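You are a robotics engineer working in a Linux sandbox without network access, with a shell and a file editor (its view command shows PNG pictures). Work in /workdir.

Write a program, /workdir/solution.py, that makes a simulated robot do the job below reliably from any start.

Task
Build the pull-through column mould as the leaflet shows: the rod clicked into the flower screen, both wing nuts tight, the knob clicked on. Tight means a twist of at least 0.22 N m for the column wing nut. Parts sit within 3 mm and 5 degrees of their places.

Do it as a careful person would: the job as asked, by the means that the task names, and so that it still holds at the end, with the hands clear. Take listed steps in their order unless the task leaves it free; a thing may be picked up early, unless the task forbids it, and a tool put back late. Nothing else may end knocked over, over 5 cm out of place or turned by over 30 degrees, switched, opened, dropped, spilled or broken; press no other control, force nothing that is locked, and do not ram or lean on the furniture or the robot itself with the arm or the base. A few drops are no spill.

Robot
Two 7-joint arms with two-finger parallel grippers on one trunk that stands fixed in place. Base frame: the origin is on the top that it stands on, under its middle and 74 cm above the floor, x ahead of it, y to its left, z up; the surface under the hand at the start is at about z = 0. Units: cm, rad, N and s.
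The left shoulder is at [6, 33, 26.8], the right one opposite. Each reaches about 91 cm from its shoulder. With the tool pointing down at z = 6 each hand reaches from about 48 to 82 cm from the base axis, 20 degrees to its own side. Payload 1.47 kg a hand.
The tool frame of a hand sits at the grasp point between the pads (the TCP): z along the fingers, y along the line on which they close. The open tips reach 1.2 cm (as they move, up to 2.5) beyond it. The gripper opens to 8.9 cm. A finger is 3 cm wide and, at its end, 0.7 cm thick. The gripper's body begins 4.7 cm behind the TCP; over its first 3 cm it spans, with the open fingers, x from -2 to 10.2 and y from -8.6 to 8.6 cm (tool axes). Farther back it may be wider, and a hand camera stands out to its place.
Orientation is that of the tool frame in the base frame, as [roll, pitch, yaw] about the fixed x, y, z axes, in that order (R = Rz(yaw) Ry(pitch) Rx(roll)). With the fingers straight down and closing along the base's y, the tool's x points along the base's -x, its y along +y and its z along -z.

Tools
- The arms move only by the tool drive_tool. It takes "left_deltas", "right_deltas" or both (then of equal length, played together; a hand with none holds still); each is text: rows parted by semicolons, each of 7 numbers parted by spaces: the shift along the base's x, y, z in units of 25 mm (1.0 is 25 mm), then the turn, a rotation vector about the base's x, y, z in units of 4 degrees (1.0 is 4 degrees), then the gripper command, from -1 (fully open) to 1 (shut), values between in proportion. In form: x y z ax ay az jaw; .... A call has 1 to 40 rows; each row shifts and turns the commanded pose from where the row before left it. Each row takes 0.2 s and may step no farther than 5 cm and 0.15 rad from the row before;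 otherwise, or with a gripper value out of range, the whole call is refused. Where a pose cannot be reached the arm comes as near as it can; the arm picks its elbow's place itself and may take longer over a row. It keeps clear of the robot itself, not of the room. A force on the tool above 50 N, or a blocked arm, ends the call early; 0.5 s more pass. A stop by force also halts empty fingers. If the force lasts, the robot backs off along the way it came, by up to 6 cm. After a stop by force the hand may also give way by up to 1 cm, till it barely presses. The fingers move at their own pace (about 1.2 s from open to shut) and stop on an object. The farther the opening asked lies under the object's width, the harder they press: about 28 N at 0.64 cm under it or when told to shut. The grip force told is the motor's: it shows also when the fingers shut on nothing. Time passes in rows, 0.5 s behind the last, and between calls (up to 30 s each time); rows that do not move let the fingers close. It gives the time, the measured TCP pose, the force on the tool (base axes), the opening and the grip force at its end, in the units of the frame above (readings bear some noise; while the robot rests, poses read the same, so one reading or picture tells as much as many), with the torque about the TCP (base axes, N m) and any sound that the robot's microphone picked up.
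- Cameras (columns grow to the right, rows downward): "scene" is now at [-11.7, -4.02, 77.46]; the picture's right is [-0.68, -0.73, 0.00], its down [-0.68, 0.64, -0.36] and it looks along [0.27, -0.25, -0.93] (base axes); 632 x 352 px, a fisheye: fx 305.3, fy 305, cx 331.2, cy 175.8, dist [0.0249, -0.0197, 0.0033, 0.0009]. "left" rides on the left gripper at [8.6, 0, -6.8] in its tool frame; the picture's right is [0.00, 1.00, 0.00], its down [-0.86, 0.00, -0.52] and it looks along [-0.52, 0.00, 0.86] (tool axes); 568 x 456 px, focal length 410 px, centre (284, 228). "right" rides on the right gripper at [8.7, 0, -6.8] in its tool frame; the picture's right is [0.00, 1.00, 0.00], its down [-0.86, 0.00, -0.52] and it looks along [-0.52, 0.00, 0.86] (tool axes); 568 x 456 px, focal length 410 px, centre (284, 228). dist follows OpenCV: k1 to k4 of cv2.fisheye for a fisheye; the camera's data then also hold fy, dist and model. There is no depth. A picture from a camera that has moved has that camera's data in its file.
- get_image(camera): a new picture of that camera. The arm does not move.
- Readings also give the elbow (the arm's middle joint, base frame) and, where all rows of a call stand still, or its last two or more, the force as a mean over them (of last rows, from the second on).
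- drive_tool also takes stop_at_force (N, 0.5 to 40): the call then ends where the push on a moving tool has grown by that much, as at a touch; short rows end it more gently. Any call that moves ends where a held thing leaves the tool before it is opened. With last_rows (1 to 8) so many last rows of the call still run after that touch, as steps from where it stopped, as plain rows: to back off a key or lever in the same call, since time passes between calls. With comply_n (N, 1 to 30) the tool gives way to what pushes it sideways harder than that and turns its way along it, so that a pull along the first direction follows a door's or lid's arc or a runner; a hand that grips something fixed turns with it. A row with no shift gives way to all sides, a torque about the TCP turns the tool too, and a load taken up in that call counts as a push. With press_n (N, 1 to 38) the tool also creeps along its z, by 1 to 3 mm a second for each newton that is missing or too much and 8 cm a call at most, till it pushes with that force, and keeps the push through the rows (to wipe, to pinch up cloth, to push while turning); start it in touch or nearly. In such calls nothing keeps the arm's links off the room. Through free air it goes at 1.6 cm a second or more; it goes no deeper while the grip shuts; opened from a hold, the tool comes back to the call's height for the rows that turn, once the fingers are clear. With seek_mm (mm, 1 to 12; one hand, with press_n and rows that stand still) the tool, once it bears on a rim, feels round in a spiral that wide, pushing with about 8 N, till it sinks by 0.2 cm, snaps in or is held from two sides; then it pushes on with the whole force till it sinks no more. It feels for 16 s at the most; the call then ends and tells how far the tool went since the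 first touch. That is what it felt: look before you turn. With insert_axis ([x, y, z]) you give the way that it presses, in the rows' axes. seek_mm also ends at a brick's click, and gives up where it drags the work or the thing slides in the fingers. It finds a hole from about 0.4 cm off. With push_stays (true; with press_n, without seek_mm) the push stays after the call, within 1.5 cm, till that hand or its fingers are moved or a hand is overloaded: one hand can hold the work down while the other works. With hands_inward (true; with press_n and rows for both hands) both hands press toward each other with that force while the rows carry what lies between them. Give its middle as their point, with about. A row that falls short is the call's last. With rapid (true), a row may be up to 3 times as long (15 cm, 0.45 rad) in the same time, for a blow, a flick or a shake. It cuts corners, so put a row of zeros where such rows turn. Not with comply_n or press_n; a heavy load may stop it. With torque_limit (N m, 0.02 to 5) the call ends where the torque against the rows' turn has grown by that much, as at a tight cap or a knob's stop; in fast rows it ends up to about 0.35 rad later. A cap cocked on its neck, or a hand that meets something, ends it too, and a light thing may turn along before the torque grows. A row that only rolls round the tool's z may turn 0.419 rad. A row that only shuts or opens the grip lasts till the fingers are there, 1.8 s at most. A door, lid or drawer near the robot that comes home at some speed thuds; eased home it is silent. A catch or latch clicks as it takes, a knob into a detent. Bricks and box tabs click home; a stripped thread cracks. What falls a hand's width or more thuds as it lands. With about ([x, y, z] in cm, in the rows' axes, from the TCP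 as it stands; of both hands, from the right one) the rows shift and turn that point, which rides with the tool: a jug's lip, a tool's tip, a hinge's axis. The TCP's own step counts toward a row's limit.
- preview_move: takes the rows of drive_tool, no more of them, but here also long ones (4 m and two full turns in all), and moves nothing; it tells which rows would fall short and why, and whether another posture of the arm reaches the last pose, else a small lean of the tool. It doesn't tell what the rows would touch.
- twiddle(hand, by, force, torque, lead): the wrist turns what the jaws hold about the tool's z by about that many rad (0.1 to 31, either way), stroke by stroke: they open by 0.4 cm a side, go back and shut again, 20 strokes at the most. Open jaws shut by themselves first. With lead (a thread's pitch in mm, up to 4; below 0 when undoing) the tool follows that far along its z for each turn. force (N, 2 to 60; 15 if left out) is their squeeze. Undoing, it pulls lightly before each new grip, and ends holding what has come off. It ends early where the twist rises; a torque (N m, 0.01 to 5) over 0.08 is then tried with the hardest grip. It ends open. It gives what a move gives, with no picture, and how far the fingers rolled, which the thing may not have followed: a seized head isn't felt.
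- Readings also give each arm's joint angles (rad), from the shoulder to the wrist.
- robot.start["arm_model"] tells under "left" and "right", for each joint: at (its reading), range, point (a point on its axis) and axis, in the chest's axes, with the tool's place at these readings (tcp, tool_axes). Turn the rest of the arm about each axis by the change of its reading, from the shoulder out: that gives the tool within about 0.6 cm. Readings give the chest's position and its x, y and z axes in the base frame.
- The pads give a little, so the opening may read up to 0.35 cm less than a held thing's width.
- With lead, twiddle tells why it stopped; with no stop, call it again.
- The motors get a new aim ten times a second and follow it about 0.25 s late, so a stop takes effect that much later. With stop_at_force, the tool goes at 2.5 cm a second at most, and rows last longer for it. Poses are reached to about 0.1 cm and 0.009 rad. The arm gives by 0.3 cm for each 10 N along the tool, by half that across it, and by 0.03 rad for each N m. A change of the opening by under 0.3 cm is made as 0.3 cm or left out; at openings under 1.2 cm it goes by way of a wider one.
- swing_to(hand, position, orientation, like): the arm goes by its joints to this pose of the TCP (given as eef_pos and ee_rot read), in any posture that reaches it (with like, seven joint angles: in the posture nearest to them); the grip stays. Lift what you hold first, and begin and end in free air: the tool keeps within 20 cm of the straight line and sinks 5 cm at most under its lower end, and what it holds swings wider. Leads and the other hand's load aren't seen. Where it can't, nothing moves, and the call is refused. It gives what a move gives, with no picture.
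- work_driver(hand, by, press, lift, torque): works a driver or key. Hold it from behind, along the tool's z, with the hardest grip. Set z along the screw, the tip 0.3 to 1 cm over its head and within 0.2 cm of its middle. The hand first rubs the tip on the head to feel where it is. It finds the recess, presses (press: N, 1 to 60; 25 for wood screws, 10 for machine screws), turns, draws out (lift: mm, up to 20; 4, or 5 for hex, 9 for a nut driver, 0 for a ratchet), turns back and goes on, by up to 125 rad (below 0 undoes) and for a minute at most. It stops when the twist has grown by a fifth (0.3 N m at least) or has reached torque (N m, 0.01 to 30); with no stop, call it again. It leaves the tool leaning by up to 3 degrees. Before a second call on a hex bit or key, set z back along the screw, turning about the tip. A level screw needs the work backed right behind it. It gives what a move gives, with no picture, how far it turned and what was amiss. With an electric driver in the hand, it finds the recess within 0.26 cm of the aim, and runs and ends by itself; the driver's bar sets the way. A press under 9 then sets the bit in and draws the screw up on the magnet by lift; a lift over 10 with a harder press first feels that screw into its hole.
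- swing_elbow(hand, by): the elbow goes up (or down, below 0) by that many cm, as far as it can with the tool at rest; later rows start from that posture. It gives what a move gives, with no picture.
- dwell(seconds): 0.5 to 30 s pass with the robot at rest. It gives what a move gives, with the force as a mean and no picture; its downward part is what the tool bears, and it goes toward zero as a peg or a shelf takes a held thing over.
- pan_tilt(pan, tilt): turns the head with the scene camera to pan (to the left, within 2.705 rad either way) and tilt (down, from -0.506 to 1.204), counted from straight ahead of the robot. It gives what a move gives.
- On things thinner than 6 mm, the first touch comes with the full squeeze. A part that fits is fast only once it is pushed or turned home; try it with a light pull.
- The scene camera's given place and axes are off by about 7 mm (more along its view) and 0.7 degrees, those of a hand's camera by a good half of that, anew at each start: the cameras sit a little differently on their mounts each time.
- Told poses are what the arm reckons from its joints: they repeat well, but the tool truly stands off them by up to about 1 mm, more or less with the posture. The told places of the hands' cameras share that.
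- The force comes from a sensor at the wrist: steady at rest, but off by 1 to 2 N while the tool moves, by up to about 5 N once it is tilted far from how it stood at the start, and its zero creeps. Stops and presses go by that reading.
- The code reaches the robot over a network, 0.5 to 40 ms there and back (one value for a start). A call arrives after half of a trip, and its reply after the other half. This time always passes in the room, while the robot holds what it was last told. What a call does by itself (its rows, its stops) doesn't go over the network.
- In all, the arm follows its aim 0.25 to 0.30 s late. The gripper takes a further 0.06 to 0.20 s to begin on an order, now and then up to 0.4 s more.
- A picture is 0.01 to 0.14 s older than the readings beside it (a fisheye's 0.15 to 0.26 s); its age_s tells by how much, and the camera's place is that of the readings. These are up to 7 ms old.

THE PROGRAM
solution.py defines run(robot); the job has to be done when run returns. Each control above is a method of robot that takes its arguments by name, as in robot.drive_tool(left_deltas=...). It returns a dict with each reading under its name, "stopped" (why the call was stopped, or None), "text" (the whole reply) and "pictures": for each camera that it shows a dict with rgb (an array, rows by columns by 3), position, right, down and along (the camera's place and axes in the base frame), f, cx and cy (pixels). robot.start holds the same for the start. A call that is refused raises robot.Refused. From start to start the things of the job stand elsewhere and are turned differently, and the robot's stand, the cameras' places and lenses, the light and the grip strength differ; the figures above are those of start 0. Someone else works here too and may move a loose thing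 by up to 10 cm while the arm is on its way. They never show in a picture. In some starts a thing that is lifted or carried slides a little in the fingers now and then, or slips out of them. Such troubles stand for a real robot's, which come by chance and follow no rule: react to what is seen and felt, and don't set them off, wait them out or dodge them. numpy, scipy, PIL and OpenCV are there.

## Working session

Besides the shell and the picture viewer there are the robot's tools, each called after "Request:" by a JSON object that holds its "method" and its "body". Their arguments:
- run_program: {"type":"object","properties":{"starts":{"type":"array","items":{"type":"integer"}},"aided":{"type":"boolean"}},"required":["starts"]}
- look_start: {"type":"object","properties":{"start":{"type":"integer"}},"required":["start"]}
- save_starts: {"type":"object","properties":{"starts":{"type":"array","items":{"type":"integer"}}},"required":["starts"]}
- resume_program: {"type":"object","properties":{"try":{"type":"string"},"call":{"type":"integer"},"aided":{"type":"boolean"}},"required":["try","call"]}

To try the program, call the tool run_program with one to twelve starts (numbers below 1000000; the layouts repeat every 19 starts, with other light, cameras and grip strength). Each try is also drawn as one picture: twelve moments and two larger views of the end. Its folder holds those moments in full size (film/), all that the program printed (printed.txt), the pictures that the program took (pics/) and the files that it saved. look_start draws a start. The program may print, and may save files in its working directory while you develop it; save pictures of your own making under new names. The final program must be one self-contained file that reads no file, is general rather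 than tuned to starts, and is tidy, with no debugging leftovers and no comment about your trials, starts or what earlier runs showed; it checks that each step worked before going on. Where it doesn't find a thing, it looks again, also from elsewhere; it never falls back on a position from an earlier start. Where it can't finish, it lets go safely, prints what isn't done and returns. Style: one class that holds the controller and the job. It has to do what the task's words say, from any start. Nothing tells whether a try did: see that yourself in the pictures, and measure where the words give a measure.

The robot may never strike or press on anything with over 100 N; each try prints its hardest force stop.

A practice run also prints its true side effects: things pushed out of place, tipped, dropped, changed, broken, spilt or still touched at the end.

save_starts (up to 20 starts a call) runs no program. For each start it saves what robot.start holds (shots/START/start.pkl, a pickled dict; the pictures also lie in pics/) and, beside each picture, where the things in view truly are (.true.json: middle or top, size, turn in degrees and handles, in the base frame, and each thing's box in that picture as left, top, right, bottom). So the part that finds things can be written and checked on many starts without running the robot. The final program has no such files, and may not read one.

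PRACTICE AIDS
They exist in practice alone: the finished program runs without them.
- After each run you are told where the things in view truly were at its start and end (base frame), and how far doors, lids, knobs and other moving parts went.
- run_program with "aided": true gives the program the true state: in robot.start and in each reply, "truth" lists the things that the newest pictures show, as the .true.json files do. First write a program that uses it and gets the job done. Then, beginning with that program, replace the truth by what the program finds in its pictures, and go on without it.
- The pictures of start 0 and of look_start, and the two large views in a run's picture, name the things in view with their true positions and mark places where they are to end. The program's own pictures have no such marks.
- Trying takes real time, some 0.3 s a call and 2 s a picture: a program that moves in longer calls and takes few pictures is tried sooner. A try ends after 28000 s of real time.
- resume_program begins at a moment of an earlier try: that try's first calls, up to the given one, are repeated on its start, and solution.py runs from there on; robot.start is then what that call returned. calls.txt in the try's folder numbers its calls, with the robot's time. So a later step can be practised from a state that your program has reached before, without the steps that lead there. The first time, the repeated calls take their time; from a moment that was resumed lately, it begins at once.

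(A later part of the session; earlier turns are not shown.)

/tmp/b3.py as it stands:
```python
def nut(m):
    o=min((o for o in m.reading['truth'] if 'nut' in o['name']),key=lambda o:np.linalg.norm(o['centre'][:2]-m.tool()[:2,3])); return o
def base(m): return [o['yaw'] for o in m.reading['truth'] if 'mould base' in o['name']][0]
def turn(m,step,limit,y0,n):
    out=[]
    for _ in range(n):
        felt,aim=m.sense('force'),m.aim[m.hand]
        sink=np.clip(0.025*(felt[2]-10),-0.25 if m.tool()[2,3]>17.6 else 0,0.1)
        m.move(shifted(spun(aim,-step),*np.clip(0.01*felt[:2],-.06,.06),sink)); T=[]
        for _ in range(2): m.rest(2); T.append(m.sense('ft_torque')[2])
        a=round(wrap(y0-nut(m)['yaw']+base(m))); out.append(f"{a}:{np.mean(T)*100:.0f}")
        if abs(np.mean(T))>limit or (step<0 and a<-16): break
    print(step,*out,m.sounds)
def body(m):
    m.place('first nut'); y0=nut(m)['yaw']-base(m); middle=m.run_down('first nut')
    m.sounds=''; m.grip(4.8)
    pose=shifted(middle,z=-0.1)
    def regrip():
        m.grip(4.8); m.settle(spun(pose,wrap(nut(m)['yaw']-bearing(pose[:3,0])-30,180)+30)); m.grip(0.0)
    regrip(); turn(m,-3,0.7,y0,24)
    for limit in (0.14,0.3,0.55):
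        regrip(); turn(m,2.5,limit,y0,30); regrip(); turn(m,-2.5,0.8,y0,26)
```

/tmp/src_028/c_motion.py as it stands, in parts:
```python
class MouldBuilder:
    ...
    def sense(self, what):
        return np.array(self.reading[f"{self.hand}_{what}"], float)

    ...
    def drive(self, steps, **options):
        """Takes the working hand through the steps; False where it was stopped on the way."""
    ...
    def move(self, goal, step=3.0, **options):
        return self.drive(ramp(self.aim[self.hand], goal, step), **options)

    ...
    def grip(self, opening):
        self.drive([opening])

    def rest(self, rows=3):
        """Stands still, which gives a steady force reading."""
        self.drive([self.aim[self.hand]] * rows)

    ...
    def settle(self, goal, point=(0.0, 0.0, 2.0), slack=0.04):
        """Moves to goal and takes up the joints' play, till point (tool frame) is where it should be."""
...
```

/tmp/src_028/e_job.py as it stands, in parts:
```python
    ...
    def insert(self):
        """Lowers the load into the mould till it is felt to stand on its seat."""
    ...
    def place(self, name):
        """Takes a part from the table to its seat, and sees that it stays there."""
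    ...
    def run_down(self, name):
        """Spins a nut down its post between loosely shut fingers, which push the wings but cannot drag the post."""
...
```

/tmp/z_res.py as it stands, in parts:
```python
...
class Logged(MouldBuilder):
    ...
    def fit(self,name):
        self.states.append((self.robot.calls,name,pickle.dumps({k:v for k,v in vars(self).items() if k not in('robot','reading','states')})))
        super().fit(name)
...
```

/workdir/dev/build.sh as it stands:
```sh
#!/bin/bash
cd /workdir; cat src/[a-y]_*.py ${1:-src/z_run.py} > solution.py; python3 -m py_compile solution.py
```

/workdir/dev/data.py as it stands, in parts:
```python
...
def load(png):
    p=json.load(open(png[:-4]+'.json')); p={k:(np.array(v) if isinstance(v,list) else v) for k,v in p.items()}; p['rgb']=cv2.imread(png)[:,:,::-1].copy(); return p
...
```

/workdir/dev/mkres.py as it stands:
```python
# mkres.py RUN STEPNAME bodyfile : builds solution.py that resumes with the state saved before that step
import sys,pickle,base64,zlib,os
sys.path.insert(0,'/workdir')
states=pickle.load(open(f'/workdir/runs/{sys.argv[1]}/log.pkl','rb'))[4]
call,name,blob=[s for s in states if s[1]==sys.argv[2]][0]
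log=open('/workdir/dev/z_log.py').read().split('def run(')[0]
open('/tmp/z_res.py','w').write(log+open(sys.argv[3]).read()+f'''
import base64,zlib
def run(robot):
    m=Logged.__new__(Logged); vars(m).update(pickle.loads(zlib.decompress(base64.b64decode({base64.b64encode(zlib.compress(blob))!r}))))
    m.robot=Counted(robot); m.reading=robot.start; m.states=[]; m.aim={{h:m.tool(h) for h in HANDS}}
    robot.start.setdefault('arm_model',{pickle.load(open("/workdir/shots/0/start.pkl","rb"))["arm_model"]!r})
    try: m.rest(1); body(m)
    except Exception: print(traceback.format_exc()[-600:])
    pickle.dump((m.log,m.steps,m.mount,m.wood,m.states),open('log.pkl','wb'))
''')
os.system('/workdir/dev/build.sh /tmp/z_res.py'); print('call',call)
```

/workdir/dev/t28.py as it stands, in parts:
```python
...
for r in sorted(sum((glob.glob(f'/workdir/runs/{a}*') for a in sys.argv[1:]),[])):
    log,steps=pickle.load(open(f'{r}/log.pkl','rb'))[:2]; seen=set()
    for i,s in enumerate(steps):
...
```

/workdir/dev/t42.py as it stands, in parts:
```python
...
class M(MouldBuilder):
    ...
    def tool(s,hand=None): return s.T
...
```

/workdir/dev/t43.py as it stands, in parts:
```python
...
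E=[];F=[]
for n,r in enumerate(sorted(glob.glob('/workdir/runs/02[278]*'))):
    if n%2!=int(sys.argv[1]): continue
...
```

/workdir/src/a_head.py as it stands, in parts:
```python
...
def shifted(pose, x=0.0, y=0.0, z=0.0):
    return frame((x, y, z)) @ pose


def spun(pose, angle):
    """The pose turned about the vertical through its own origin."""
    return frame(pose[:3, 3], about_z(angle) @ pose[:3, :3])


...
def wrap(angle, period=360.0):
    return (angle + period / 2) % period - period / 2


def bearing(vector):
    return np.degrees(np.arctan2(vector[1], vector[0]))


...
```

Request:
{"method": "resume_program", "body": {"try": "028_start53", "call": 194, "aided": true}}

```text
start 53: the program ran to its end; ended at 647 s after 358 calls; force stops 0; side effects: cm nut1 is still touched; picture: runs/034_start53/film.png
truly, at the start (base frame, cm): column mould base middle [38.0, -18.7, 8.5], turned -82.0 degrees; silicone end plug middle [23.6, 4.6, 1.0], turned 120.0 degrees; flower screen middle [44.2, 5.2, 1.1], turned -6.0 degrees; mould tube middle [35.0, 2.4, 6.0], turned -127.0 degrees; guide bar middle [23.1, -14.9, 0.6], turned -87.0 degrees; pull rod middle [44.5, -4.2, 9.0], turned -72.0 degrees; pull knob middle [43.1, -48.2, 1.4], turned 60.0 degrees; column wing nut middle [27.3, -40.3, 1.0], turned -161.0 degrees; column wing nut middle [48.0, -32.3, 1.0], turned 96.0 degrees; rod rest middle [44.5, -4.2, 1.8], turned -72.0 degrees; column mould leaflet middle [63.6, -23.0, 13.3], turned -86.0 degrees; letter k block middle [23.3, 16.5, 1.2], turned 90.0 degrees; letter e block middle [29.8, 22.0, 1.2], turned -90.0 degrees; letter o block middle [23.3, 22.0, 1.2], turned -90.0 degrees; soap stamp leaflet middle [56.7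, 33.5, 13.3], turned -90.0 degrees
truly, at the end (base frame, cm): column mould base middle [38.0, -18.7, 8.5], turned -82.0 degrees; silicone end plug middle [38.0, -18.7, 2.4], turned 19.0 degrees; flower screen middle [37.9, -18.8, 4.2], turned -32.0 degrees; mould tube middle [38.0, -18.7, 7.8], turned -74.0 degrees; guide bar middle [23.1, -14.9, 0.6], turned -87.0 degrees; pull rod middle [37.9, -18.8, 12.3], turned -79.0 degrees; pull knob middle [43.1, -48.2, 1.4], turned 60.0 degrees; column wing nut middle [27.3, -40.3, 1.0], turned -161.0 degrees; column wing nut middle [37.2, -12.8, 16.0], turned -125.0 degrees; rod rest middle [44.5, -4.2, 1.8], turned -72.0 degrees; column mould leaflet middle [63.6, -23.0, 13.3], turned -86.0 degrees; letter i block middle [29.8, 16.5, 1.2], turned -90.0 degrees; letter k block middle [23.3, 16.5, 1.2], turned 90.0 degrees; letter e block middle [29.8, 22.0, 1.2], turned -90.0 degrees; letter o block middle [23.3, 22.0, 1.2], turned -90.0 degrees; holder arm middle [35.3, 73.3, 0.7], turned -180.0 degrees
-3 -10:-6 -10:-5 -10:2 -10:0 -10:-6 -10:-6 -11:-18 -14:-14 -17:-14 
2.5 -16:8 -16:4 -16:1 -17:0 -16:5 -16:8 -16:10 -15:15 
-2.5 -16:-8 -16:-6 -15:-4 -15:4 -15:0 -15:-7 -16:-5 -16:-14 -18:-12 
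2.5 -18:10 -18:6 -18:2 -18:-3 -18:6 -18:9 -18:14 -17:12 -15:17 -13:18 -10:22 -8:22 -6:28 -4:27 -1:28 0:48 
-2.5 0:-8 0:-4 0:1 0:0 0:-3 0:-6 0:-8 0:-15 -2:-26 -4:-26 -7:-27 -9:-25 -12:-20 -14:-19 -17:-15 
2.5 -17:10 -17:8 -17:1 -17:3 -17:2 -17:8 -17:11 -16:12 -14:16 -12:22 -10:22 -8:24 -5:28 -3:26 0:27 0:60 
-2.5 0:-6 0:-4 0:-4 0:3 0:-0 0:-6 0:-7 0:-20 -2:-23 -4:-26 -6:-26 -9:-22 -12:-22 -14:-18 -17:-14
```

```bash
cd /workdir/dev; python3 - <<'E'
s=open('/tmp/b3.py').read()
s=s[:s.index('def turn')]+'''def turn(m,step,limit,y0,n,press=14,stop=-40):
    out=[]
    for i in range(n):
        felt,aim=m.sense('force'),m.aim[m.hand]
        sink=np.clip(0.025*(felt[2]-press),-0.25 if m.tool()[2,3]>17.6 else 0,0.1) if i>1 else 0
        m.move(shifted(spun(aim,-step if i else -20*np.sign(step)),*np.clip(0.01*felt[:2],-.06,.06),sink)); T=[]
        for _ in range(6): m.rest(2); T.append(m.sense('ft_torque')[2])
        a=round(wrap(y0-nut(m)['yaw']+base(m))); out.append(f"{a}:{np.mean(T)*100:.0f}~{np.std(T)*100:.0f}")
        if abs(np.mean(T))>limit or (step<0 and a<stop) or m.sense('width')>1.85: break
    print(step,*out,m.sounds,base(m),m.tool()[2,3])
def body(m):
    m.fit('bar'); m.place('first nut'); y0=nut(m)['yaw']-base(m); middle=m.run_down('first nut')
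    m.sounds=''; m.grip(4.8)
    pose=shifted(middle,z=-0.1)
    def regrip(c):
        m.grip(4.8); at=wrap(bearing(m.tool()[:3,0])-bearing(pose[:3,0])); w=wrap(nut(m)['yaw']-bearing(pose[:3,0])-c,180)+c
        m.drive([spun(pose,a) for a in np.linspace(at,w,40)]); m.settle(spun(pose,w)); m.grip(0.0)
    regrip(-50); turn(m,-8,0.7,y0,12,3)
    regrip(70); turn(m,5,1.1,y0,32)
    regrip(-60); turn(m,-4,1.1,y0,28,stop=0)
'''
open('/tmp/b4.py','w').write(s)
E
python3 mkres.py 028_start53 bar /tmp/b4.py
```

```text
call 194
```

Request:
{"method": "resume_program", "body": {"try": "028_start53", "call": 194, "aided": true}}

```text
start 53: the program ran to its end; ended at 759 s after 446 calls; force stops 0; side effects: cm nut1 is still touched; picture: runs/035_start53/film.png
truly, at the start (base frame, cm): column mould base middle [38.0, -18.7, 8.5], turned -82.0 degrees; silicone end plug middle [23.6, 4.6, 1.0], turned 120.0 degrees; flower screen middle [44.2, 5.2, 1.1], turned -6.0 degrees; mould tube middle [35.0, 2.4, 6.0], turned -127.0 degrees; guide bar middle [23.1, -14.9, 0.6], turned -87.0 degrees; pull rod middle [44.5, -4.2, 9.0], turned -72.0 degrees; pull knob middle [43.1, -48.2, 1.4], turned 60.0 degrees; column wing nut middle [27.3, -40.3, 1.0], turned -161.0 degrees; column wing nut middle [48.0, -32.3, 1.0], turned 96.0 degrees; rod rest middle [44.5, -4.2, 1.8], turned -72.0 degrees; column mould leaflet middle [63.6, -23.0, 13.3], turned -86.0 degrees; letter k block middle [23.3, 16.5, 1.2], turned 90.0 degrees; letter e block middle [29.8, 22.0, 1.2], turned -90.0 degrees; letter o block middle [23.3, 22.0, 1.2], turned -90.0 degrees; soap stamp leaflet middle [56.7, 33.5, 13.3], turned -90.0 degrees
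truly, at the end (base frame, cm): column mould base middle [36.0, -19.0, 8.5], turned -103.0 degrees; silicone end plug middle [36.0, -19.0, 2.4], turned -1.0 degrees; flower screen middle [36.0, -19.0, 4.2], turned -52.0 degrees; mould tube middle [36.0, -19.0, 7.8], turned -94.0 degrees; guide bar middle [36.0, -19.0, 14.4], turned -103.0 degrees; pull rod middle [36.0, -19.0, 12.3], turned -100.0 degrees; pull knob middle [43.1, -48.2, 1.4], turned 60.0 degrees; column wing nut middle [27.3, -40.3, 1.0], turned -161.0 degrees; column wing nut middle [37.3, -13.1, 16.0], turned 122.0 degrees; rod rest middle [44.5, -4.2, 1.8], turned -72.0 degrees; column mould leaflet middle [63.6, -23.0, 13.3], turned -86.0 degrees; letter i block middle [29.8, 16.5, 1.2], turned -90.0 degrees; letter k block middle [23.3, 16.5, 1.2], turned 90.0 degrees; letter e block middle [29.8, 22.0, 1.2], turned -90.0 degrees; letter o block middle [23.3, 22.0, 1.2], turned -90.0 degrees; holder arm middle [35.3, 73.3, 0.7], turned -180.0 degrees
-8 14:-3~1 6:-3~2 -2:-1~1 -10:-2~1 -18:1~1 -26:-0~1 -34:-2~1 -42:-2~0  -82.0 18.17
5 -22:1~1 -17:2~1 -12:3~1 -7:4~1 -4:3~1 -3:1~1 -3:-2~2 -1:4~1 2:4~1 5:6~1 9:5~3 13:8~2 18:11~3 22:15~3 27:19~4 32:22~5 36:27~4 41:32~6 46:36~6 50:44~8 55:48~7 60:52~12 64:64~12 69:68~13 74:72~10 78:76~9 82:82~11 83:62~8 85:72~5 86:72~7 86:64~7 87:66~4  -104.0 17.57
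-4 86:-10~7 85:-41~11 84:-39~2 82:-48~3 80:-57~7 78:-60~5 75:-61~9  -103.0 18.08
```

```bash
cd /workdir/dev; python3 - <<'E'
s=open('/tmp/b2.py').read()
s=s[:s.index('def body')]+'''def body(m):
    m.place('first nut'); y0=nut(m)['yaw']-base(m); middle=m.run_down('first nut')
    m.sounds=''; m.grip(4.8)
    pose=shifted(middle,z=-0.1)
    m.settle(spun(pose,wrap(nut(m)['yaw']-bearing(pose[:3,0])-30,180)+30)); m.grip(0.0)
    turn(m,[12]*2,8,y0,17.0); turn(m,[4]*12,22,y0,17.0)
'''
open('/tmp/b5.py','w').write(s)
import pickle,glob,numpy as np,sys
sys.path.insert(0,'/workdir')
for r in sorted(glob.glob('/workdir/runs/02[278]*')):
    try: steps=pickle.load(open(f'{r}/log.pkl','rb'))[1]
    except Exception: continue
    print([(s['g'],s['w']) for s in steps for t in s.get('trace',[]) if t[0]=='tight'][:1],end='')
E
python3 mkres.py 028_start53 bar /tmp/b5.py
```

```text
[(27.5, 1.6)][][(27.6, 1.61)][(25.2, 1.59)][][(22.9, 1.61)][][(27.7, 1.59)][][(27.8, 1.59)][][(28.0, 1.59)][(27.8, 1.59)][(22.7, 1.63)][(28.2, 1.6)][(27.8, 1.6)][(28.2, 1.65)][(28.2, 1.6)][(28.5, 1.61)][(27.6, 1.6)][(27.6, 1.58)][(27.8, 1.6)][(27.3, 1.61)][(27.6, 1.59)][(28.4, 1.61)][]call 194
```

Request:
{"method": "resume_program", "body": {"try": "028_start53", "call": 194, "aided": true}}

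```text
start 53: the program ran to its end; ended at 455 s after 158 calls; force stops 0; side effects: cm nut1 is still touched; picture: runs/036_start53/film.png
truly, at the start (base frame, cm): column mould base middle [38.0, -18.7, 8.5], turned -82.0 degrees; silicone end plug middle [23.6, 4.6, 1.0], turned 120.0 degrees; flower screen middle [44.2, 5.2, 1.1], turned -6.0 degrees; mould tube middle [35.0, 2.4, 6.0], turned -127.0 degrees; guide bar middle [23.1, -14.9, 0.6], turned -87.0 degrees; pull rod middle [44.5, -4.2, 9.0], turned -72.0 degrees; pull knob middle [43.1, -48.2, 1.4], turned 60.0 degrees; column wing nut middle [27.3, -40.3, 1.0], turned -161.0 degrees; column wing nut middle [48.0, -32.3, 1.0], turned 96.0 degrees; rod rest middle [44.5, -4.2, 1.8], turned -72.0 degrees; column mould leaflet middle [63.6, -23.0, 13.3], turned -86.0 degrees; letter k block middle [23.3, 16.5, 1.2], turned 90.0 degrees; letter e block middle [29.8, 22.0, 1.2], turned -90.0 degrees; letter o block middle [23.3, 22.0, 1.2], turned -90.0 degrees; soap stamp leaflet middle [56.7, 33.5, 13.3], turned -90.0 degrees
truly, at the end (base frame, cm): column mould base middle [37.4, -18.6, 8.6], turned -86.0 degrees; silicone end plug middle [37.5, -18.6, 2.5], turned 16.0 degrees; flower screen middle [37.5, -18.7, 4.3], turned -36.0 degrees; mould tube middle [37.4, -18.6, 7.9], turned -78.0 degrees; guide bar middle [23.1, -14.9, 0.6], turned -87.0 degrees; pull rod middle [37.2, -18.7, 12.4], turned -83.0 degrees; pull knob middle [43.1, -48.2, 1.4], turned 60.0 degrees; column wing nut middle [27.3, -40.3, 1.0], turned -161.0 degrees; column wing nut middle [36.7, -12.7, 16.1], turned -146.0 degrees; rod rest middle [44.5, -4.2, 1.8], turned -72.0 degrees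; column mould leaflet middle [63.6, -23.0, 13.3], turned -86.0 degrees; letter i block middle [29.8, 16.5, 1.2], turned -90.0 degrees; letter k block middle [23.3, 16.5, 1.2], turned 90.0 degrees; letter e block middle [29.8, 22.0, 1.2], turned -90.0 degrees; letter o block middle [23.3, 22.0, 1.2], turned -90.0 degrees; holder arm middle [35.3, 73.3, 0.7], turned -180.0 degrees
-9 0.02 0.02 [-1.  0.  4.] -82.0 18.16 1.55 
-5 0.21 0.02 [-0. -0.  5.] -82.0 18.14 1.55 
-1 0.27 0.02 [-2. -2.  9.] -82.0 18.13 1.55 
0 0.51 0.03 [-6. -2. 15.] -83.0 18.12 1.66 
0 0.84 0.01 [-4. -1. 16.] -84.0 18.1 1.73 
0 1.15 0.02 [-3.  0. 17.] -85.0 18.04 1.87 
0 0.9 0.01 [ 4.  2. 13.] -85.0 17.82 2.02 
0 0.86 0.0 [ 6.  3. 13.] -85.0 17.67 2.16 
0 0.81 0.01 [ 8.  2. 13.] -85.0 17.46 2.23 
1 0.73 0.01 [ 8.  2. 13.] -85.0 17.23 2.2 
1 0.66 0.01 [ 8.  1. 15.] -85.0 17.1 2.27 
1 0.55 0.01 [ 9. -1. 15.] -85.0 16.93 2.38 
1 0.52 0.04 [ 8. -2. 14.] -85.0 16.84 2.45 
0 0.5 0.02 [ 8. -4. 14.] -86.0 16.77 2.48
```

```bash
cd /workdir && ls -la src dev && wc -l src/* && cat dev/build.sh && cat dev/ed.py
```

```text
dev:
total 488
drwxr-xr-x 2 agent agent   4096 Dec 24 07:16 .
drwxr-xr-x 9 agent agent   4096 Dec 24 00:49 ..
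-rwxr-xr-x 1 agent agent    112 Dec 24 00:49 build.sh
-rw-r--r-- 1 agent agent    948 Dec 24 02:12 data.py
-rw-r--r-- 1 agent agent   1812 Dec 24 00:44 e1.py
-rw-r--r-- 1 agent agent    457 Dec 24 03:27 ed.py
-rw-r--r-- 1 agent agent    278 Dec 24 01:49 fake.py
-rw-r--r-- 1 agent agent    755 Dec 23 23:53 layouts.py
-rw-r--r-- 1 agent agent   5008 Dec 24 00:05 lib0.py
-rw-r--r-- 1 agent agent 184047 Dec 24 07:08 m.png
-rw-r--r-- 1 agent agent   3699 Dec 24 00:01 meas.py
-rw-r--r-- 1 agent agent   1050 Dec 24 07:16 mkres.py
-rw-r--r-- 1 agent agent    605 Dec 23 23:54 mont.py
-rw-r--r-- 1 agent agent    769 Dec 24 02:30 plan.py
-rw-r--r-- 1 agent agent    400 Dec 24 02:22 rep.py
-rw-r--r-- 1 agent agent    420 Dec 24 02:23 rep2.py
-rw-r--r-- 1 agent agent   1264 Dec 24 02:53 slips.py
-rw-r--r-- 1 agent agent    655 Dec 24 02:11 steps.py
-rw-r--r-- 1 agent agent   1638 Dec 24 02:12 t1.py
-rw-r--r-- 1 agent agent    337 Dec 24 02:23 t10.py
-rw-r--r-- 1 agent agent    688 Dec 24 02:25 t11.py
-rw-r--r-- 1 agent agent   1309 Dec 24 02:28 t12.py
-rw-r--r-- 1 agent agent    662 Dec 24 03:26 t13.py
-rw-r--r-- 1 agent agent   1415 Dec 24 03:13 t14.py
-rw-r--r-- 1 agent agent    888 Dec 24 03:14 t15.py
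-rw-r--r-- 1 agent agent    857 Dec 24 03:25 t16.py
-rw-r--r-- 1 agent agent   1212 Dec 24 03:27 t17.py
-rw-r--r-- 1 agent agent   1144 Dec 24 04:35 t18.py
-rw-r--r-- 1 agent agent    804 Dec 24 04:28 t19.py
-rw-r--r-- 1 agent agent    539 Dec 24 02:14 t2.py
-rw-r--r-- 1 agent agent   1092 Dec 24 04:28 t20.py
-rw-r--r-- 1 agent agent   1299 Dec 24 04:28 t21.py
-rw-r--r-- 1 agent agent    804 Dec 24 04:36 t22.py
-rw-r--r-- 1 agent agent    438 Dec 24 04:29 t23.py
-rw-r--r-- 1 agent agent    512 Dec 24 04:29 t24.py
-rw-r--r-- 1 agent agent    309 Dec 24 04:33 t25.py
-rw-r--r-- 1 agent agent    827 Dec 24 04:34 t26.py
-rw-r--r-- 1 agent agent   1433 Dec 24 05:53 t27.py
-rw-r--r-- 1 agent agent   1453 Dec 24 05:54 t28.py
-rw-r--r-- 1 agent agent   1137 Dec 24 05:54 t29.py
-rw-r--r-- 1 agent agent    534 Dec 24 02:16 t3.py
-rw-r--r-- 1 agent agent   1266 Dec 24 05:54 t30.py
-rw-r--r-- 1 agent agent   1107 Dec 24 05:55 t31.py
-rw-r--r-- 1 agent agent    618 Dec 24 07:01 t32.py
-rw-r--r-- 1 agent agent    408 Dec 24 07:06 t33.py
-rw-r--r-- 1 agent agent    579 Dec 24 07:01 t34.py
-rw-r--r-- 1 agent agent    903 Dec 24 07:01 t35.py
-rw-r--r-- 1 agent agent    544 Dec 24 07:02 t36.py
-rw-r--r-- 1 agent agent    511 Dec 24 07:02 t37.py
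-rw-r--r-- 1 agent agent   1334 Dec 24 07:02 t38.py
-rw-r--r-- 1 agent agent   1564 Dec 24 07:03 t39.py
-rw-r--r-- 1 agent agent    792 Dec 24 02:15 t4.py
-rw-r--r-- 1 agent agent   1546 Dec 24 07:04 t40.py
-rw-r--r-- 1 agent agent   1246 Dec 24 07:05 t41.py
-rw-r--r-- 1 agent agent   1461 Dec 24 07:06 t42.py
-rw-r--r-- 1 agent agent   1490 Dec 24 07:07 t43.py
-rw-r--r-- 1 agent agent    416 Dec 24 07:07 t44.py
-rw-r--r-- 1 agent agent   1787 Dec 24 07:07 t45.py
-rw-r--r-- 1 agent agent    947 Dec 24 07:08 t46.py
-rw-r--r-- 1 agent agent   1031 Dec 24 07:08 t47.py
-rw-r--r-- 1 agent agent   1085 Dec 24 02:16 t5.py
-rw-r--r-- 1 agent agent    779 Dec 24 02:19 t6.py
-rw-r--r-- 1 agent agent   2100 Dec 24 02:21 t7.py
-rw-r--r-- 1 agent agent   1179 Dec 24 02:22 t8.py
-rw-r--r-- 1 agent agent   1706 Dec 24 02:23 t9.py
-rw-r--r-- 1 agent agent   1186 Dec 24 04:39 traces.py
-rw-r--r-- 1 agent agent   2898 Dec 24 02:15 tune.py
-rw-r--r-- 1 agent agent   3553 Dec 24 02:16 v0.py
-rw-r--r-- 1 agent agent   3136 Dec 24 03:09 v1.py
-rw-r--r-- 1 agent agent   1828 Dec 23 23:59 vis.py
-rw-r--r-- 1 agent agent   5212 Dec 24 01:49 z_aided.py
-rw-r--r-- 1 agent agent   3733 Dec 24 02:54 z_drop.py
-rw-r--r-- 1 agent agent   1509 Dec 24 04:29 z_elbow.py
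-rw-r--r-- 1 agent agent    894 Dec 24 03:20 z_lean.py
-rw-r--r-- 1 agent agent   1652 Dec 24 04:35 z_log.py
-rw-r--r-- 1 agent agent   3365 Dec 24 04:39 z_tip.py

src:
total 104
drwxr-xr-x 2 agent agent  4096 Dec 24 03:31 .
drwxr-xr-x 9 agent agent  4096 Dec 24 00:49 ..
-rw-r--r-- 1 agent agent 10330 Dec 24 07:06 a_head.py
-rw-r--r-- 1 agent agent  7045 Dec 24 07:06 b_shapes.py
-rw-r--r-- 1 agent agent 15400 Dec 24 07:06 b_sight.py
-rw-r--r-- 1 agent agent 14209 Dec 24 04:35 c_motion.py
-rw-r--r-- 1 agent agent 13875 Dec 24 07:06 d_vision.py
-rw-r--r-- 1 agent agent 21373 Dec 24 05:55 e_job.py
-rw-r--r-- 1 agent agent    50 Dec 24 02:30 z_run.py
  247 src/a_head.py
  128 src/b_shapes.py
  307 src/b_sight.py
  264 src/c_motion.py
  245 src/d_vision.py
  398 src/e_job.py
    4 src/z_run.py
 1593 total
#!/bin/bash
cd /workdir; cat src/[a-y]_*.py ${1:-src/z_run.py} > solution.py; python3 -m py_compile solution.py
A='/workdir/src/a_head.py'; S='/workdir/src/b_sight.py'; H='/workdir/src/b_shapes.py'; V='/workdir/src/d_vision.py'; C='/workdir/src/c_motion.py'; J='/workdir/src/e_job.py'
def sub(f,a,b,n=1):
    s=open(f).read(); assert s.count(a)>=1,(f,a)
    if n==1: assert s.count(a)==1,('many',f,a)
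    open(f,'w').write(s.replace(a,b))
def between(f,a,b,new):
    s=open(f).read(); i=s.index(a); j=s.index(b,i+1) if b else len(s); open(f,'w').write(s[:i]+new+s[j:])
```

```bash
cd /workdir && cat src/a_head.py src/b_shapes.py
```

```text
"""Builds the pull-through column mould in the order of its leaflet.

Lengths are in cm, forces in N, torques in N m and angles in degrees unless a name says otherwise.
A pose is a 4 x 4 matrix in the base frame. A part's frame sits in the middle of its foot, with z up
and x along its length.
"""
from itertools import product
from types import SimpleNamespace

import cv2
import numpy as np
from numpy.linalg import inv as inverse
from scipy import ndimage, optimize
from scipy.spatial import ConvexHull, distance
from scipy.spatial.transform import Rotation

HANDS = ("right", "left")
PARK_BEARING = {"right": -145.0, "left": 80.0}
READY_BEARING = {"right": 29.0, "left": -16.0}
HIGH_UP = 38.0                # a hand at this height is clear of everything
WRIST_SPAN = (10.6, 63.5)     # least and greatest distance from a shoulder to its wrist
MAX_ROLL = 150.0              # of the last joint, with a reserve
FULL_OPENING = 8.9
TOOL_DOWN = np.diag([-1.0, 1.0, -1.0])

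FAINT_EDGE = 0.035            # change of brightness or colour from one pixel to the next
CELL = 0.25                   # of the maps of the table
TABLE = np.stack(np.meshgrid(np.arange(-6, 74, CELL), np.arange(-68, 42, CELL), [0.0], indexing="ij"), -1)[:, :, 0]

SURVEY = ((24, -51), (43, -42), (28, -21), (43, -13), (39, 11), (20, 7))
COMMON_GROUND = (32, 0, 0)    # both hands get at things there


def table_of(columns, **rows):
    return {kind: SimpleNamespace(**dict(zip(columns, row))) for kind, row in rows.items()}


# level: height at which a thing is mapped; low and high: its brightness, warmth and magenta against wood;
# afar and close: the least score at which it counts as seen from above and from close by;
# turn: how far its turn may be misjudged at first (0 where it is round).
LOOKS = table_of(
    ("level", "low", "high", "afar", "close", "turn"),
    base=(1.2, (-9, -9, -0.1), (-0.25, -0.2, 0.2), 0.25, 0.25, 10),
    plug=(1.0, (-9, -0.2, 0.4), (9, 0.48, 9), 0.30, 0.38, 0),
    screen=(0.4, (-9, -9, -9), (9, 0.0, -0.17), 0.25, 0.42, 0),
    knob=(1.5, (-9, 0.42, 0.25), (9, 9, 9), 0.20, 0.40, 0),
    bar=(1.0, (-0.5, -9, -0.05), (9, -0.19, 0.15), 0.33, 0.36, 10),
    rest=(0.4, (-9, -9, -0.1), (-0.5, -0.15, 0.2), 0.31, 0.35, 0),
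    rod=(0.4, (-1.2, -9, -0.4), (9, 9, 0.15), 0.20, 0.35, 0),
    tube=(6.0, (-0.8, -0.7, -0.08), (0.5, 0.15, 0.08), 0.16, 0.25, 0),
    nut=(1.2, (-1.2, -9, -0.05), (9, -0.13, 0.15), 0.15, 0.40, 90),
    paper=(0.0, (-9, -0.42, -0.05), (9, -0.1, 0.15)))

LEAFLET_FOOT = 9.65           # from the front edge of a standing leaflet to its ridge
LEAFLET_TOP = 26.5
POST_SPACING = 6.0            # from the middle of the base
POST_TOP = 17.0
NUT_HOME = 15.0               # the top of the guide bar
NUT_TORQUE = 0.34             # the job asks for 0.22
WING_PLAY = 27.0              # the fingers turn this far round a nut before they push its wings

# width: between the fingers; opening: of the gripper round it; tip: height of the fingertips over its foot;
# seat: height of the foot in the mould; entry: where it first meets the mould; over: from where it is lowered
# straight down; fallen: the tilts at which it can lie; holds: where along its length it may be taken then.
PARTS = table_of(
    ("radius", "height", "width", "opening", "tip", "seat", "entry", "over", "fallen", "holds"),
    plug=(3.1, 2.05, 4.9, 7.0, 0.7, 1.4, 1.9, 14.5, (170,), (0,)),
    screen=(2.4, 2.2, 1.6, 3.6, 0.7, 3.1, 3.5, 14.5, (131, 180), (0,)),
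    rod=(0.4, 17.0, 0.8, 3.2, 13.4, 3.9, 5.3, 6.8, (90,), (6, 4, 1.5, -1.5)),
    tube=(2.9, 12.0, 5.8, 7.6, 9.0, 1.8, 3.9, 22.3, (90,), (3, 4.5, 1)),
    bar=(1.1, 1.2, 2.2, 4.0, 0.25, 13.8, 20.8, 22.3, (90,), (0, -3, 3, -6, 6)),
    nut=(1.9, 2.0, 1.6, 3.6, 0.25, 15.6, 17.0, 18.5, (90, 180), (0,)),
    knob=(1.35, 2.8, 2.7, 4.6, 0.5, 19.5, 20.8, 22.3, (88, 180), (0,)))
ROD_IN_REST = 0.5             # height of its foot
ROD_BRASS = 2.38              # length of its brass foot
TUBE_LEANS = (-25, 25, -35)   # so that the top of the rod passes the palm
# Where a part is tried, one after the other, when it does not go down: ahead of the hand, and across.
PROBES = [(0, 0)] + [(r * np.cos(a), r * np.sin(a)) for r in (0.17, 0.36, 0.55) for a in np.radians((0, 180, 60, 240, 120, 300))]
STEPS = ("plug", "screen", "rod", "tube", "bar", "first nut", "second nut", "knob")
CLICKING = ("rod", "knob")


def rotation(vector_rad):
    return Rotation.from_rotvec(vector_rad).as_matrix()


def turn_between(a, b):
    """The rotation vector (rad, base axes) that takes the axes of pose a to those of pose b."""
    return Rotation.from_matrix(b[:3, :3] @ a[:3, :3].T).as_rotvec()


def about_z(angle):
    c, s = np.cos(np.radians(angle)), np.sin(np.radians(angle))
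    return np.array([[c, -s, 0.0], [s, c, 0.0], [0.0, 0.0, 1.0]])


def about_y(angle):
    c, s = np.cos(np.radians(angle)), np.sin(np.radians(angle))
    return np.array([[c, 0.0, s], [0.0, 1.0, 0.0], [-s, 0.0, c]])


def about_x(angle):
    return about_z(-90) @ about_y(angle) @ about_z(90)


def frame(position=(0.0, 0.0, 0.0), axes=np.eye(3)):
    pose = np.eye(4)
    pose[:3, :3], pose[:3, 3] = axes, position
    return pose


def upright(x, y, z=0.0, yaw=0.0):
    return frame((x, y, z), about_z(yaw))


def carry(pose, points):
    return np.asarray(points) @ pose[:3, :3].T + pose[:3, 3]


def shifted(pose, x=0.0, y=0.0, z=0.0):
    return frame((x, y, z)) @ pose


def spun(pose, angle):
    """The pose turned about the vertical through its own origin."""
    return frame(pose[:3, 3], about_z(angle) @ pose[:3, :3])


def unit(vectors):
    return vectors / (np.linalg.norm(vectors, axis=-1, keepdims=True) + 1e-12)


def wrap(angle, period=360.0):
    return (angle + period / 2) % period - period / 2


def bearing(vector):
    return np.degrees(np.arctan2(vector[1], vector[0]))


def tilt_of(pose):
    return np.degrees(np.arctan2(np.linalg.norm(pose[:2, 2]), pose[2, 2]))


def heading_of(tool):
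    """The bearing towards which the hand camera looks."""
    return bearing(tool[:3, 1]) - 90


def apart(a, b):
    """The distance between two poses as seen from above."""
    return np.linalg.norm(a[:2, 3] - b[:2, 3])


def tool_axes(heading, lean=0.0):
    """Fingers down with the camera looking towards heading; a lean swings the tips that way too."""
    return about_z(heading) @ about_y(-lean) @ TOOL_DOWN


def tip_reach(opening):
    """How far the fingertips stand beyond the TCP: they swing on links."""
    return np.sqrt(4.2 ** 2 - (opening / 2 - 1.4) ** 2) - 1.7


def ramp(a, b, step=3.0, turn_rad=0.13):
    """Evenly spaced poses from just after a up to b."""
    shift, turn = b[:3, 3] - a[:3, 3], turn_between(a, b)
    count = int(max(1, np.ceil(np.linalg.norm(shift) / step), np.ceil(np.linalg.norm(turn) / turn_rad)))
    return [frame(a[:3, 3] + shift * t, rotation(turn * t) @ a[:3, :3]) for t in np.arange(1, count + 1) / count]


def hand_boxes(opening):
    """The hand as boxes in the tool frame, mirrored in y: x, y and z limits and a corner radius."""
    y, tip = opening / 2, tip_reach(opening)
    return np.array([
        (-1.5, 1.5, y, y + 0.75, tip - 1.3, tip, 0.0),
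        (-1.55, 1.55, y, y + 1.35, tip - 3.8, tip - 1.3, 0.0),
        (-1.55, 1.55, y, y + 2.3, tip - 5.4, tip - 3.8, 0.3),
        (-1.4, 1.4, y, y + 3.3, tip - 6.5, tip - 5.4, 0.6),
        (-0.8, 0.8, y, min(y + 5.0, 8.6), tip - 9.3, tip - 6.5, 0.2),
        (-2.1, 2.1, -5.2, 5.2, -7.7, -4.6, 0.5),
        (-3.4, 3.4, -5.0, 5.0, -12.0, -7.7, 2.2),
        (-3.75, 3.75, -4.6, 4.6, -15.0, -12.0, 3.0),
        (-3.9, 3.9, -3.9, 3.9, -28.0, -15.0, 3.8),
        (-1.1, 1.1, -5.4, 5.4, -17.7, -15.5, 0.0),
        (-5.8, -3.0, -1.7, 1.7, -12.2, -7.7, 0.0),
        (3.0, 8.0, -0.5, 0.5, -13.0, -9.0, 0.0),
        (7.1, 10.9, -1.5, 1.5, -10.3, -6.5, 0.0)])


def hand_points(opening):
    """Points all over the hand, in the tool frame."""
    boxes = hand_boxes(opening)
    mix = np.array(list(product((0, 0.5, 1), repeat=3)))[:, None]
    points = (boxes[:, 0:6:2] * mix + boxes[:, 1:6:2] * (1 - mix)).reshape(-1, 3)
    return np.vstack([points, points * (1, -1, 1)])


def over_table(pose, opening):
    """How far the hand could sink; all but its pads have to keep a margin."""
    points = hand_points(opening)
    return np.min(carry(pose, points)[:, 2] - 0.4 * (points[:, 2] < 0))


def clearance(pose, opening, balls):
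    """The least gap between the hand at pose and the balls (rows of x, y, z and radius)."""
    boxes = hand_boxes(opening)
    points = carry(inverse(pose), balls[:, :3])
    points[:, 1] = np.abs(points[:, 1])
    near = np.hypot(points[:, 0], points[:, 1]) < 16.0 + balls[:, 3]
    if not near.any():
        return 5.0
    low, high, corner = boxes[:, 0:6:2], boxes[:, 1:6:2], boxes[:, 6]
    outside = np.maximum(low - points[near, None], points[near, None] - high)
    flat = outside[..., :2] + corner[:, None]
    across = np.linalg.norm(np.maximum(flat, 0), axis=-1) + np.minimum(flat.max(-1), 0) - corner
    along = outside[..., 2]
    gaps = np.hypot(np.maximum(across, 0), np.maximum(along, 0)) + np.minimum(np.maximum(across, along), 0)
    return min(5.0, (gaps.min(1) - balls[near, 3]).min())


def body_balls(kind):
    """Balls that fill a thing, in its own frame."""
    if kind == "base":
        balls = [(x, y, 0.6, 0.85) for x in np.linspace(-7.2, 7.2, 10) for y in np.linspace(-4.2, 4.2, 6)]
        for x in (-POST_SPACING, POST_SPACING):
            balls += [(x, 0, z, 0.3) for z in np.arange(2.7, POST_TOP)] + [(x, 0, 13.4, 0.6)]
    elif kind == "tube":
        balls = [(*about_z(a)[:2, 0] * 2.4, z, 0.6) for a in range(0, 360, 30) for z in np.linspace(0.5, 11.5, 7)]
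    elif kind == "rod":
        balls = [(0, 0, z, 0.4) for z in np.linspace(0.4, 16.6, 18)]
    elif kind == "rest":
        balls = [(0, 0, 0, 2.4), (0, 0, 2.6, 1.1)]
    elif kind == "bar":
        balls = [(x, y, 0.6, 0.65) for x in np.linspace(-6.8, 6.8, 13) for y in (-0.5, 0.5)]
    elif kind == "nut":
        balls = [(x, 0, 1.0, 1.0) for x in (-1, 0, 1)]
    else:
        part = PARTS[kind]
        size = min(part.height / 2, part.radius)
        balls = [(*about_z(a)[:2, 0] * (part.radius - size), part.height / 2, size) for a in range(0, 360, 45)]
    return np.array(balls, float)


def kind_of(name):
    return name.split()[-1]

def lathe(*profile, x=0.0):
    """The corners of a round, upright body whose profile lists radius and height."""
    return [(x + r * np.cos(a), r * np.sin(a), z) for r, z in profile for a in np.radians(range(0, 360, 12))]


def prism(outline, *heights):
    return [(x, y, z) for x, y in outline for z in heights]


def shape(bodies, rings, spacing, clear=False):
    """What a camera can see of convex bodies and of rings on them: points on edges, with the faces beside them."""
    hulls = [ConvexHull(corners) for corners in bodies]
    edges = []
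    for hull in hulls:
        for face, corner in product(range(hull.nsimplex), range(3)):
            other = hull.neighbors[face, corner]
            normals = hull.equations[[face, other], :3]
            if face < other and normals[0] @ normals[1] < 0.9999:
                edges.append((*hull.points[np.delete(hull.simplices[face], corner)], normals, normals[0] @ normals[1] < 0.6))
    for ring in map(np.array, rings):
        edges += [(a, b, [(0, 0, 1 if a[2] else -1)] * 2, True) for a, b in zip(ring, np.roll(ring, 1, 0))]
    samples, offset = [], spacing / 2
    for a, b, normals, sharp in edges:
        length = np.linalg.norm(b - a)
        samples += [(a + unit(b - a) * s, unit(b - a), normals, sharp)
                    for s in np.arange(offset, length, max(spacing, length / 30))]
        offset = (offset + 0.618 * spacing) % spacing
    points, tangents, normals, sharp = map(np.array, zip(*samples))
    return SimpleNamespace(points=points, tangents=tangents, normals=normals, sharp=sharp, clear=clear,
                           bodies=[hull.points for hull in hulls],
                           walls=[] if clear else [np.unique(hull.equations.round(4), axis=0) for hull in hulls])


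def build_shapes():
    plate = [(np.sign(np.cos(a)) * 7.0 + np.cos(a), np.sign(np.sin(a)) * 4.0 + np.sin(a))
             for a in np.radians([q + a for q in range(0, 360, 90) for a in np.linspace(1, 89, 5)])]
    posts = [lathe(*profile, x=x) for x in (-POST_SPACING, POST_SPACING)
             for profile in ([(0.29, 1.4), (0.29, 16.6), (0.1, POST_TOP)], [(0.55, 13.3), (0.55, 13.7)])]
    wing = [(0.7, 0.2), (1.62, 0.68), (1.86, 1.5), (1.7, 2.0), (1.2, 2.0), (0.7, 1.2)]
    wings = [[(side * x, y, z) for x, z, y in prism(wing, -0.21, 0.21)] for side in (-1, 1)]
    return {
        "base": shape([prism(plate, 0.3, 1.22), lathe((3.62, 1.2), (3.62, 1.85))] + posts, [lathe((3.33, 1.85))], 0.3),
        "plug": shape([lathe((3.05, 0), (3.07, 0.36)), lathe((2.45, 0.3), (2.45, 1.08), (2.25, 1.68))], [], 0.15),
        "screen": shape([lathe((2.4, 0), (2.4, 0.37)), lathe((0.8, 0.35), (0.8, 2.2))], [lathe((0.56, 2.2))], 0.12),
        # The rod's polished sides mirror their surroundings, so its flat top counts several times.
        "rod": shape([lathe((0.23, 0), (0.39, 0.3), (0.39, 16.68), (0.23, 17.0))],
                     [lathe((0.39, ROD_BRASS))] * 3 + [lathe((0.23, 17.0))] * 6, 0.1),
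        "rest": shape([lathe((2.4, 0), (2.4, 0.38)), lathe((1.1, 0.35), (1.1, 3.5))], [], 0.2),
        "tube": shape([lathe((2.9, 0), (2.9, 12.0))], [lathe((2.48, 12.0)), lathe((2.5, 0))], 0.3, clear=True),
        "bar": shape([prism(product((-7.4, 7.4), (-1.1, 1.1)), 0, 1.2)],
                     [lathe((0.5 if x else 0.62, 1.2), x=x) for x in (-POST_SPACING, 0, POST_SPACING)], 0.2),
        "nut": shape([lathe((0.8, 0), (0.8, 1.2))] + wings, [lathe((0.33, 1.2))], 0.1),
        "knob": shape([lathe((1.22, 0), (1.22, 1.9)), lathe((0.9, 0.8), (1.22, 1.38), (1.34, 1.94), (1.17, 2.5), (0.83, 2.8))],
                      [lathe((0.83, 2.8)), lathe((0.6, 0)), lathe((0.41, 0))], 0.08),
        "finger": shape([prism(product((-1.6, 1.6), (0, 0.8)), -4.0, 0.1), prism(product((-1.6, 1.6), (0, 1.5)), -4.0, -1.1),
                         prism(product((-1.7, 1.7), (0.2, 3.3)), -7.0, -3.6)], [], 3.0),
    }


SHAPES = build_shapes()


def corners_of(kind, pose):
    return carry(pose, np.vstack([(0, 0, 0), *SHAPES[kind].bodies]))


def middle_of(kind, pose):
    return carry(pose, (0, 0, corners_of(kind, np.eye(4))[:, 2].max() / 2))


def resting(kind, axes, place=(0.0, 0.0, 0.0)):
    """The pose of a thing that has these axes and rests on the table with its middle over a place."""
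    pose = frame(axes=axes)
    return shifted(pose, *(place - middle_of(kind, pose))[:2], -corners_of(kind, pose)[:, 2].min())


def settled(kind, pose):
    """A measured pose, made to rest flat on the table where it nearly does; a round part gets a level x axis."""
    tilt, hinge = tilt_of(pose), unit(np.cross((0, 0, 1), pose[:3, 2]))
    if not LOOKS[kind].turn:
        pose = frame(pose[:3, 3], about_z(bearing(hinge)) @ about_x(tilt))
    excess = min((tilt - flat for flat in (0, *PARTS[kind].fallen)), key=abs)
    flat = resting(kind, rotation(-hinge * np.radians(excess)) @ pose[:3, :3], middle_of(kind, pose))
    return flat if np.abs(corners_of(kind, flat) - corners_of(kind, pose)).max() < 0.75 else pose


def turned_over(kind, pose):
    return pose @ frame((0, 0, PARTS[kind].height), about_x(180))


def pinch_of(kind, line):
    """Where pads that close along a line touch a part, and how far apart; infinitely far where they would skid."""
    corners = corners_of(kind, np.eye(4))
    a, b = (corners[reach > reach.max() - 0.03].mean(0) for reach in (corners @ line, -corners @ line))
    return np.array([a, b]), np.ptp(corners @ line) if unit(a - b) @ line > 0.92 else np.inf


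def pinch_poses(lying, axes, contacts, width):
    """Tool poses that pinch a part at two contacts and keep off the table, each with the contacts' margin on the pads."""
    for offset in (0.0, -0.6, 0.6, -1.05, 1.05):
        at_tips = frame(contacts.mean(0) - axes @ (offset, 0, tip_reach(width)), axes)
        height = min(over_table(lying @ at_tips, opening) for opening in (width, width + 2.4))
        for depth in set(np.minimum((1.5, 0.9, 0.45), (0.03 - height) / (lying[2, :3] @ axes[:, 2]))):
            pose = at_tips @ frame((0, 0, depth))
            x, _, z = carry(inverse(pose), contacts).T
            margin = min(1.5 - np.abs(x).max(), tip_reach(width) - z.max())
            if margin > 0.2:
                yield pose, margin


def stand_up(kind, grip, opening):
    """The best pose for a hand with this grip to let a part go in: near to upright, and on or just over the table."""
    hinge, options = unit(np.cross((0, 0, 1), grip[:3, 2] - 0.01 * grip[:3, 0])), []
    for tilt in range(0, 180, 5):
        pose = resting(kind, rotation(hinge * np.radians(tilt)))
        drop = max(0.0, 0.05 - over_table(pose @ grip, opening))
        if tilt_of(pose @ grip) > 89:
            options.append((tilt + 30 * drop + 30 * drop ** 2, shifted(pose, z=drop)))
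            if not drop:
                break
    return min(options, key=lambda option: option[0])[1]


def level_pivot(kind, pose):
    """A level frame in the middle of a thing, as seen from the thing."""
    return inverse(pose) @ upright(*middle_of(kind, pose), bearing(pose[:3, 0]))
```

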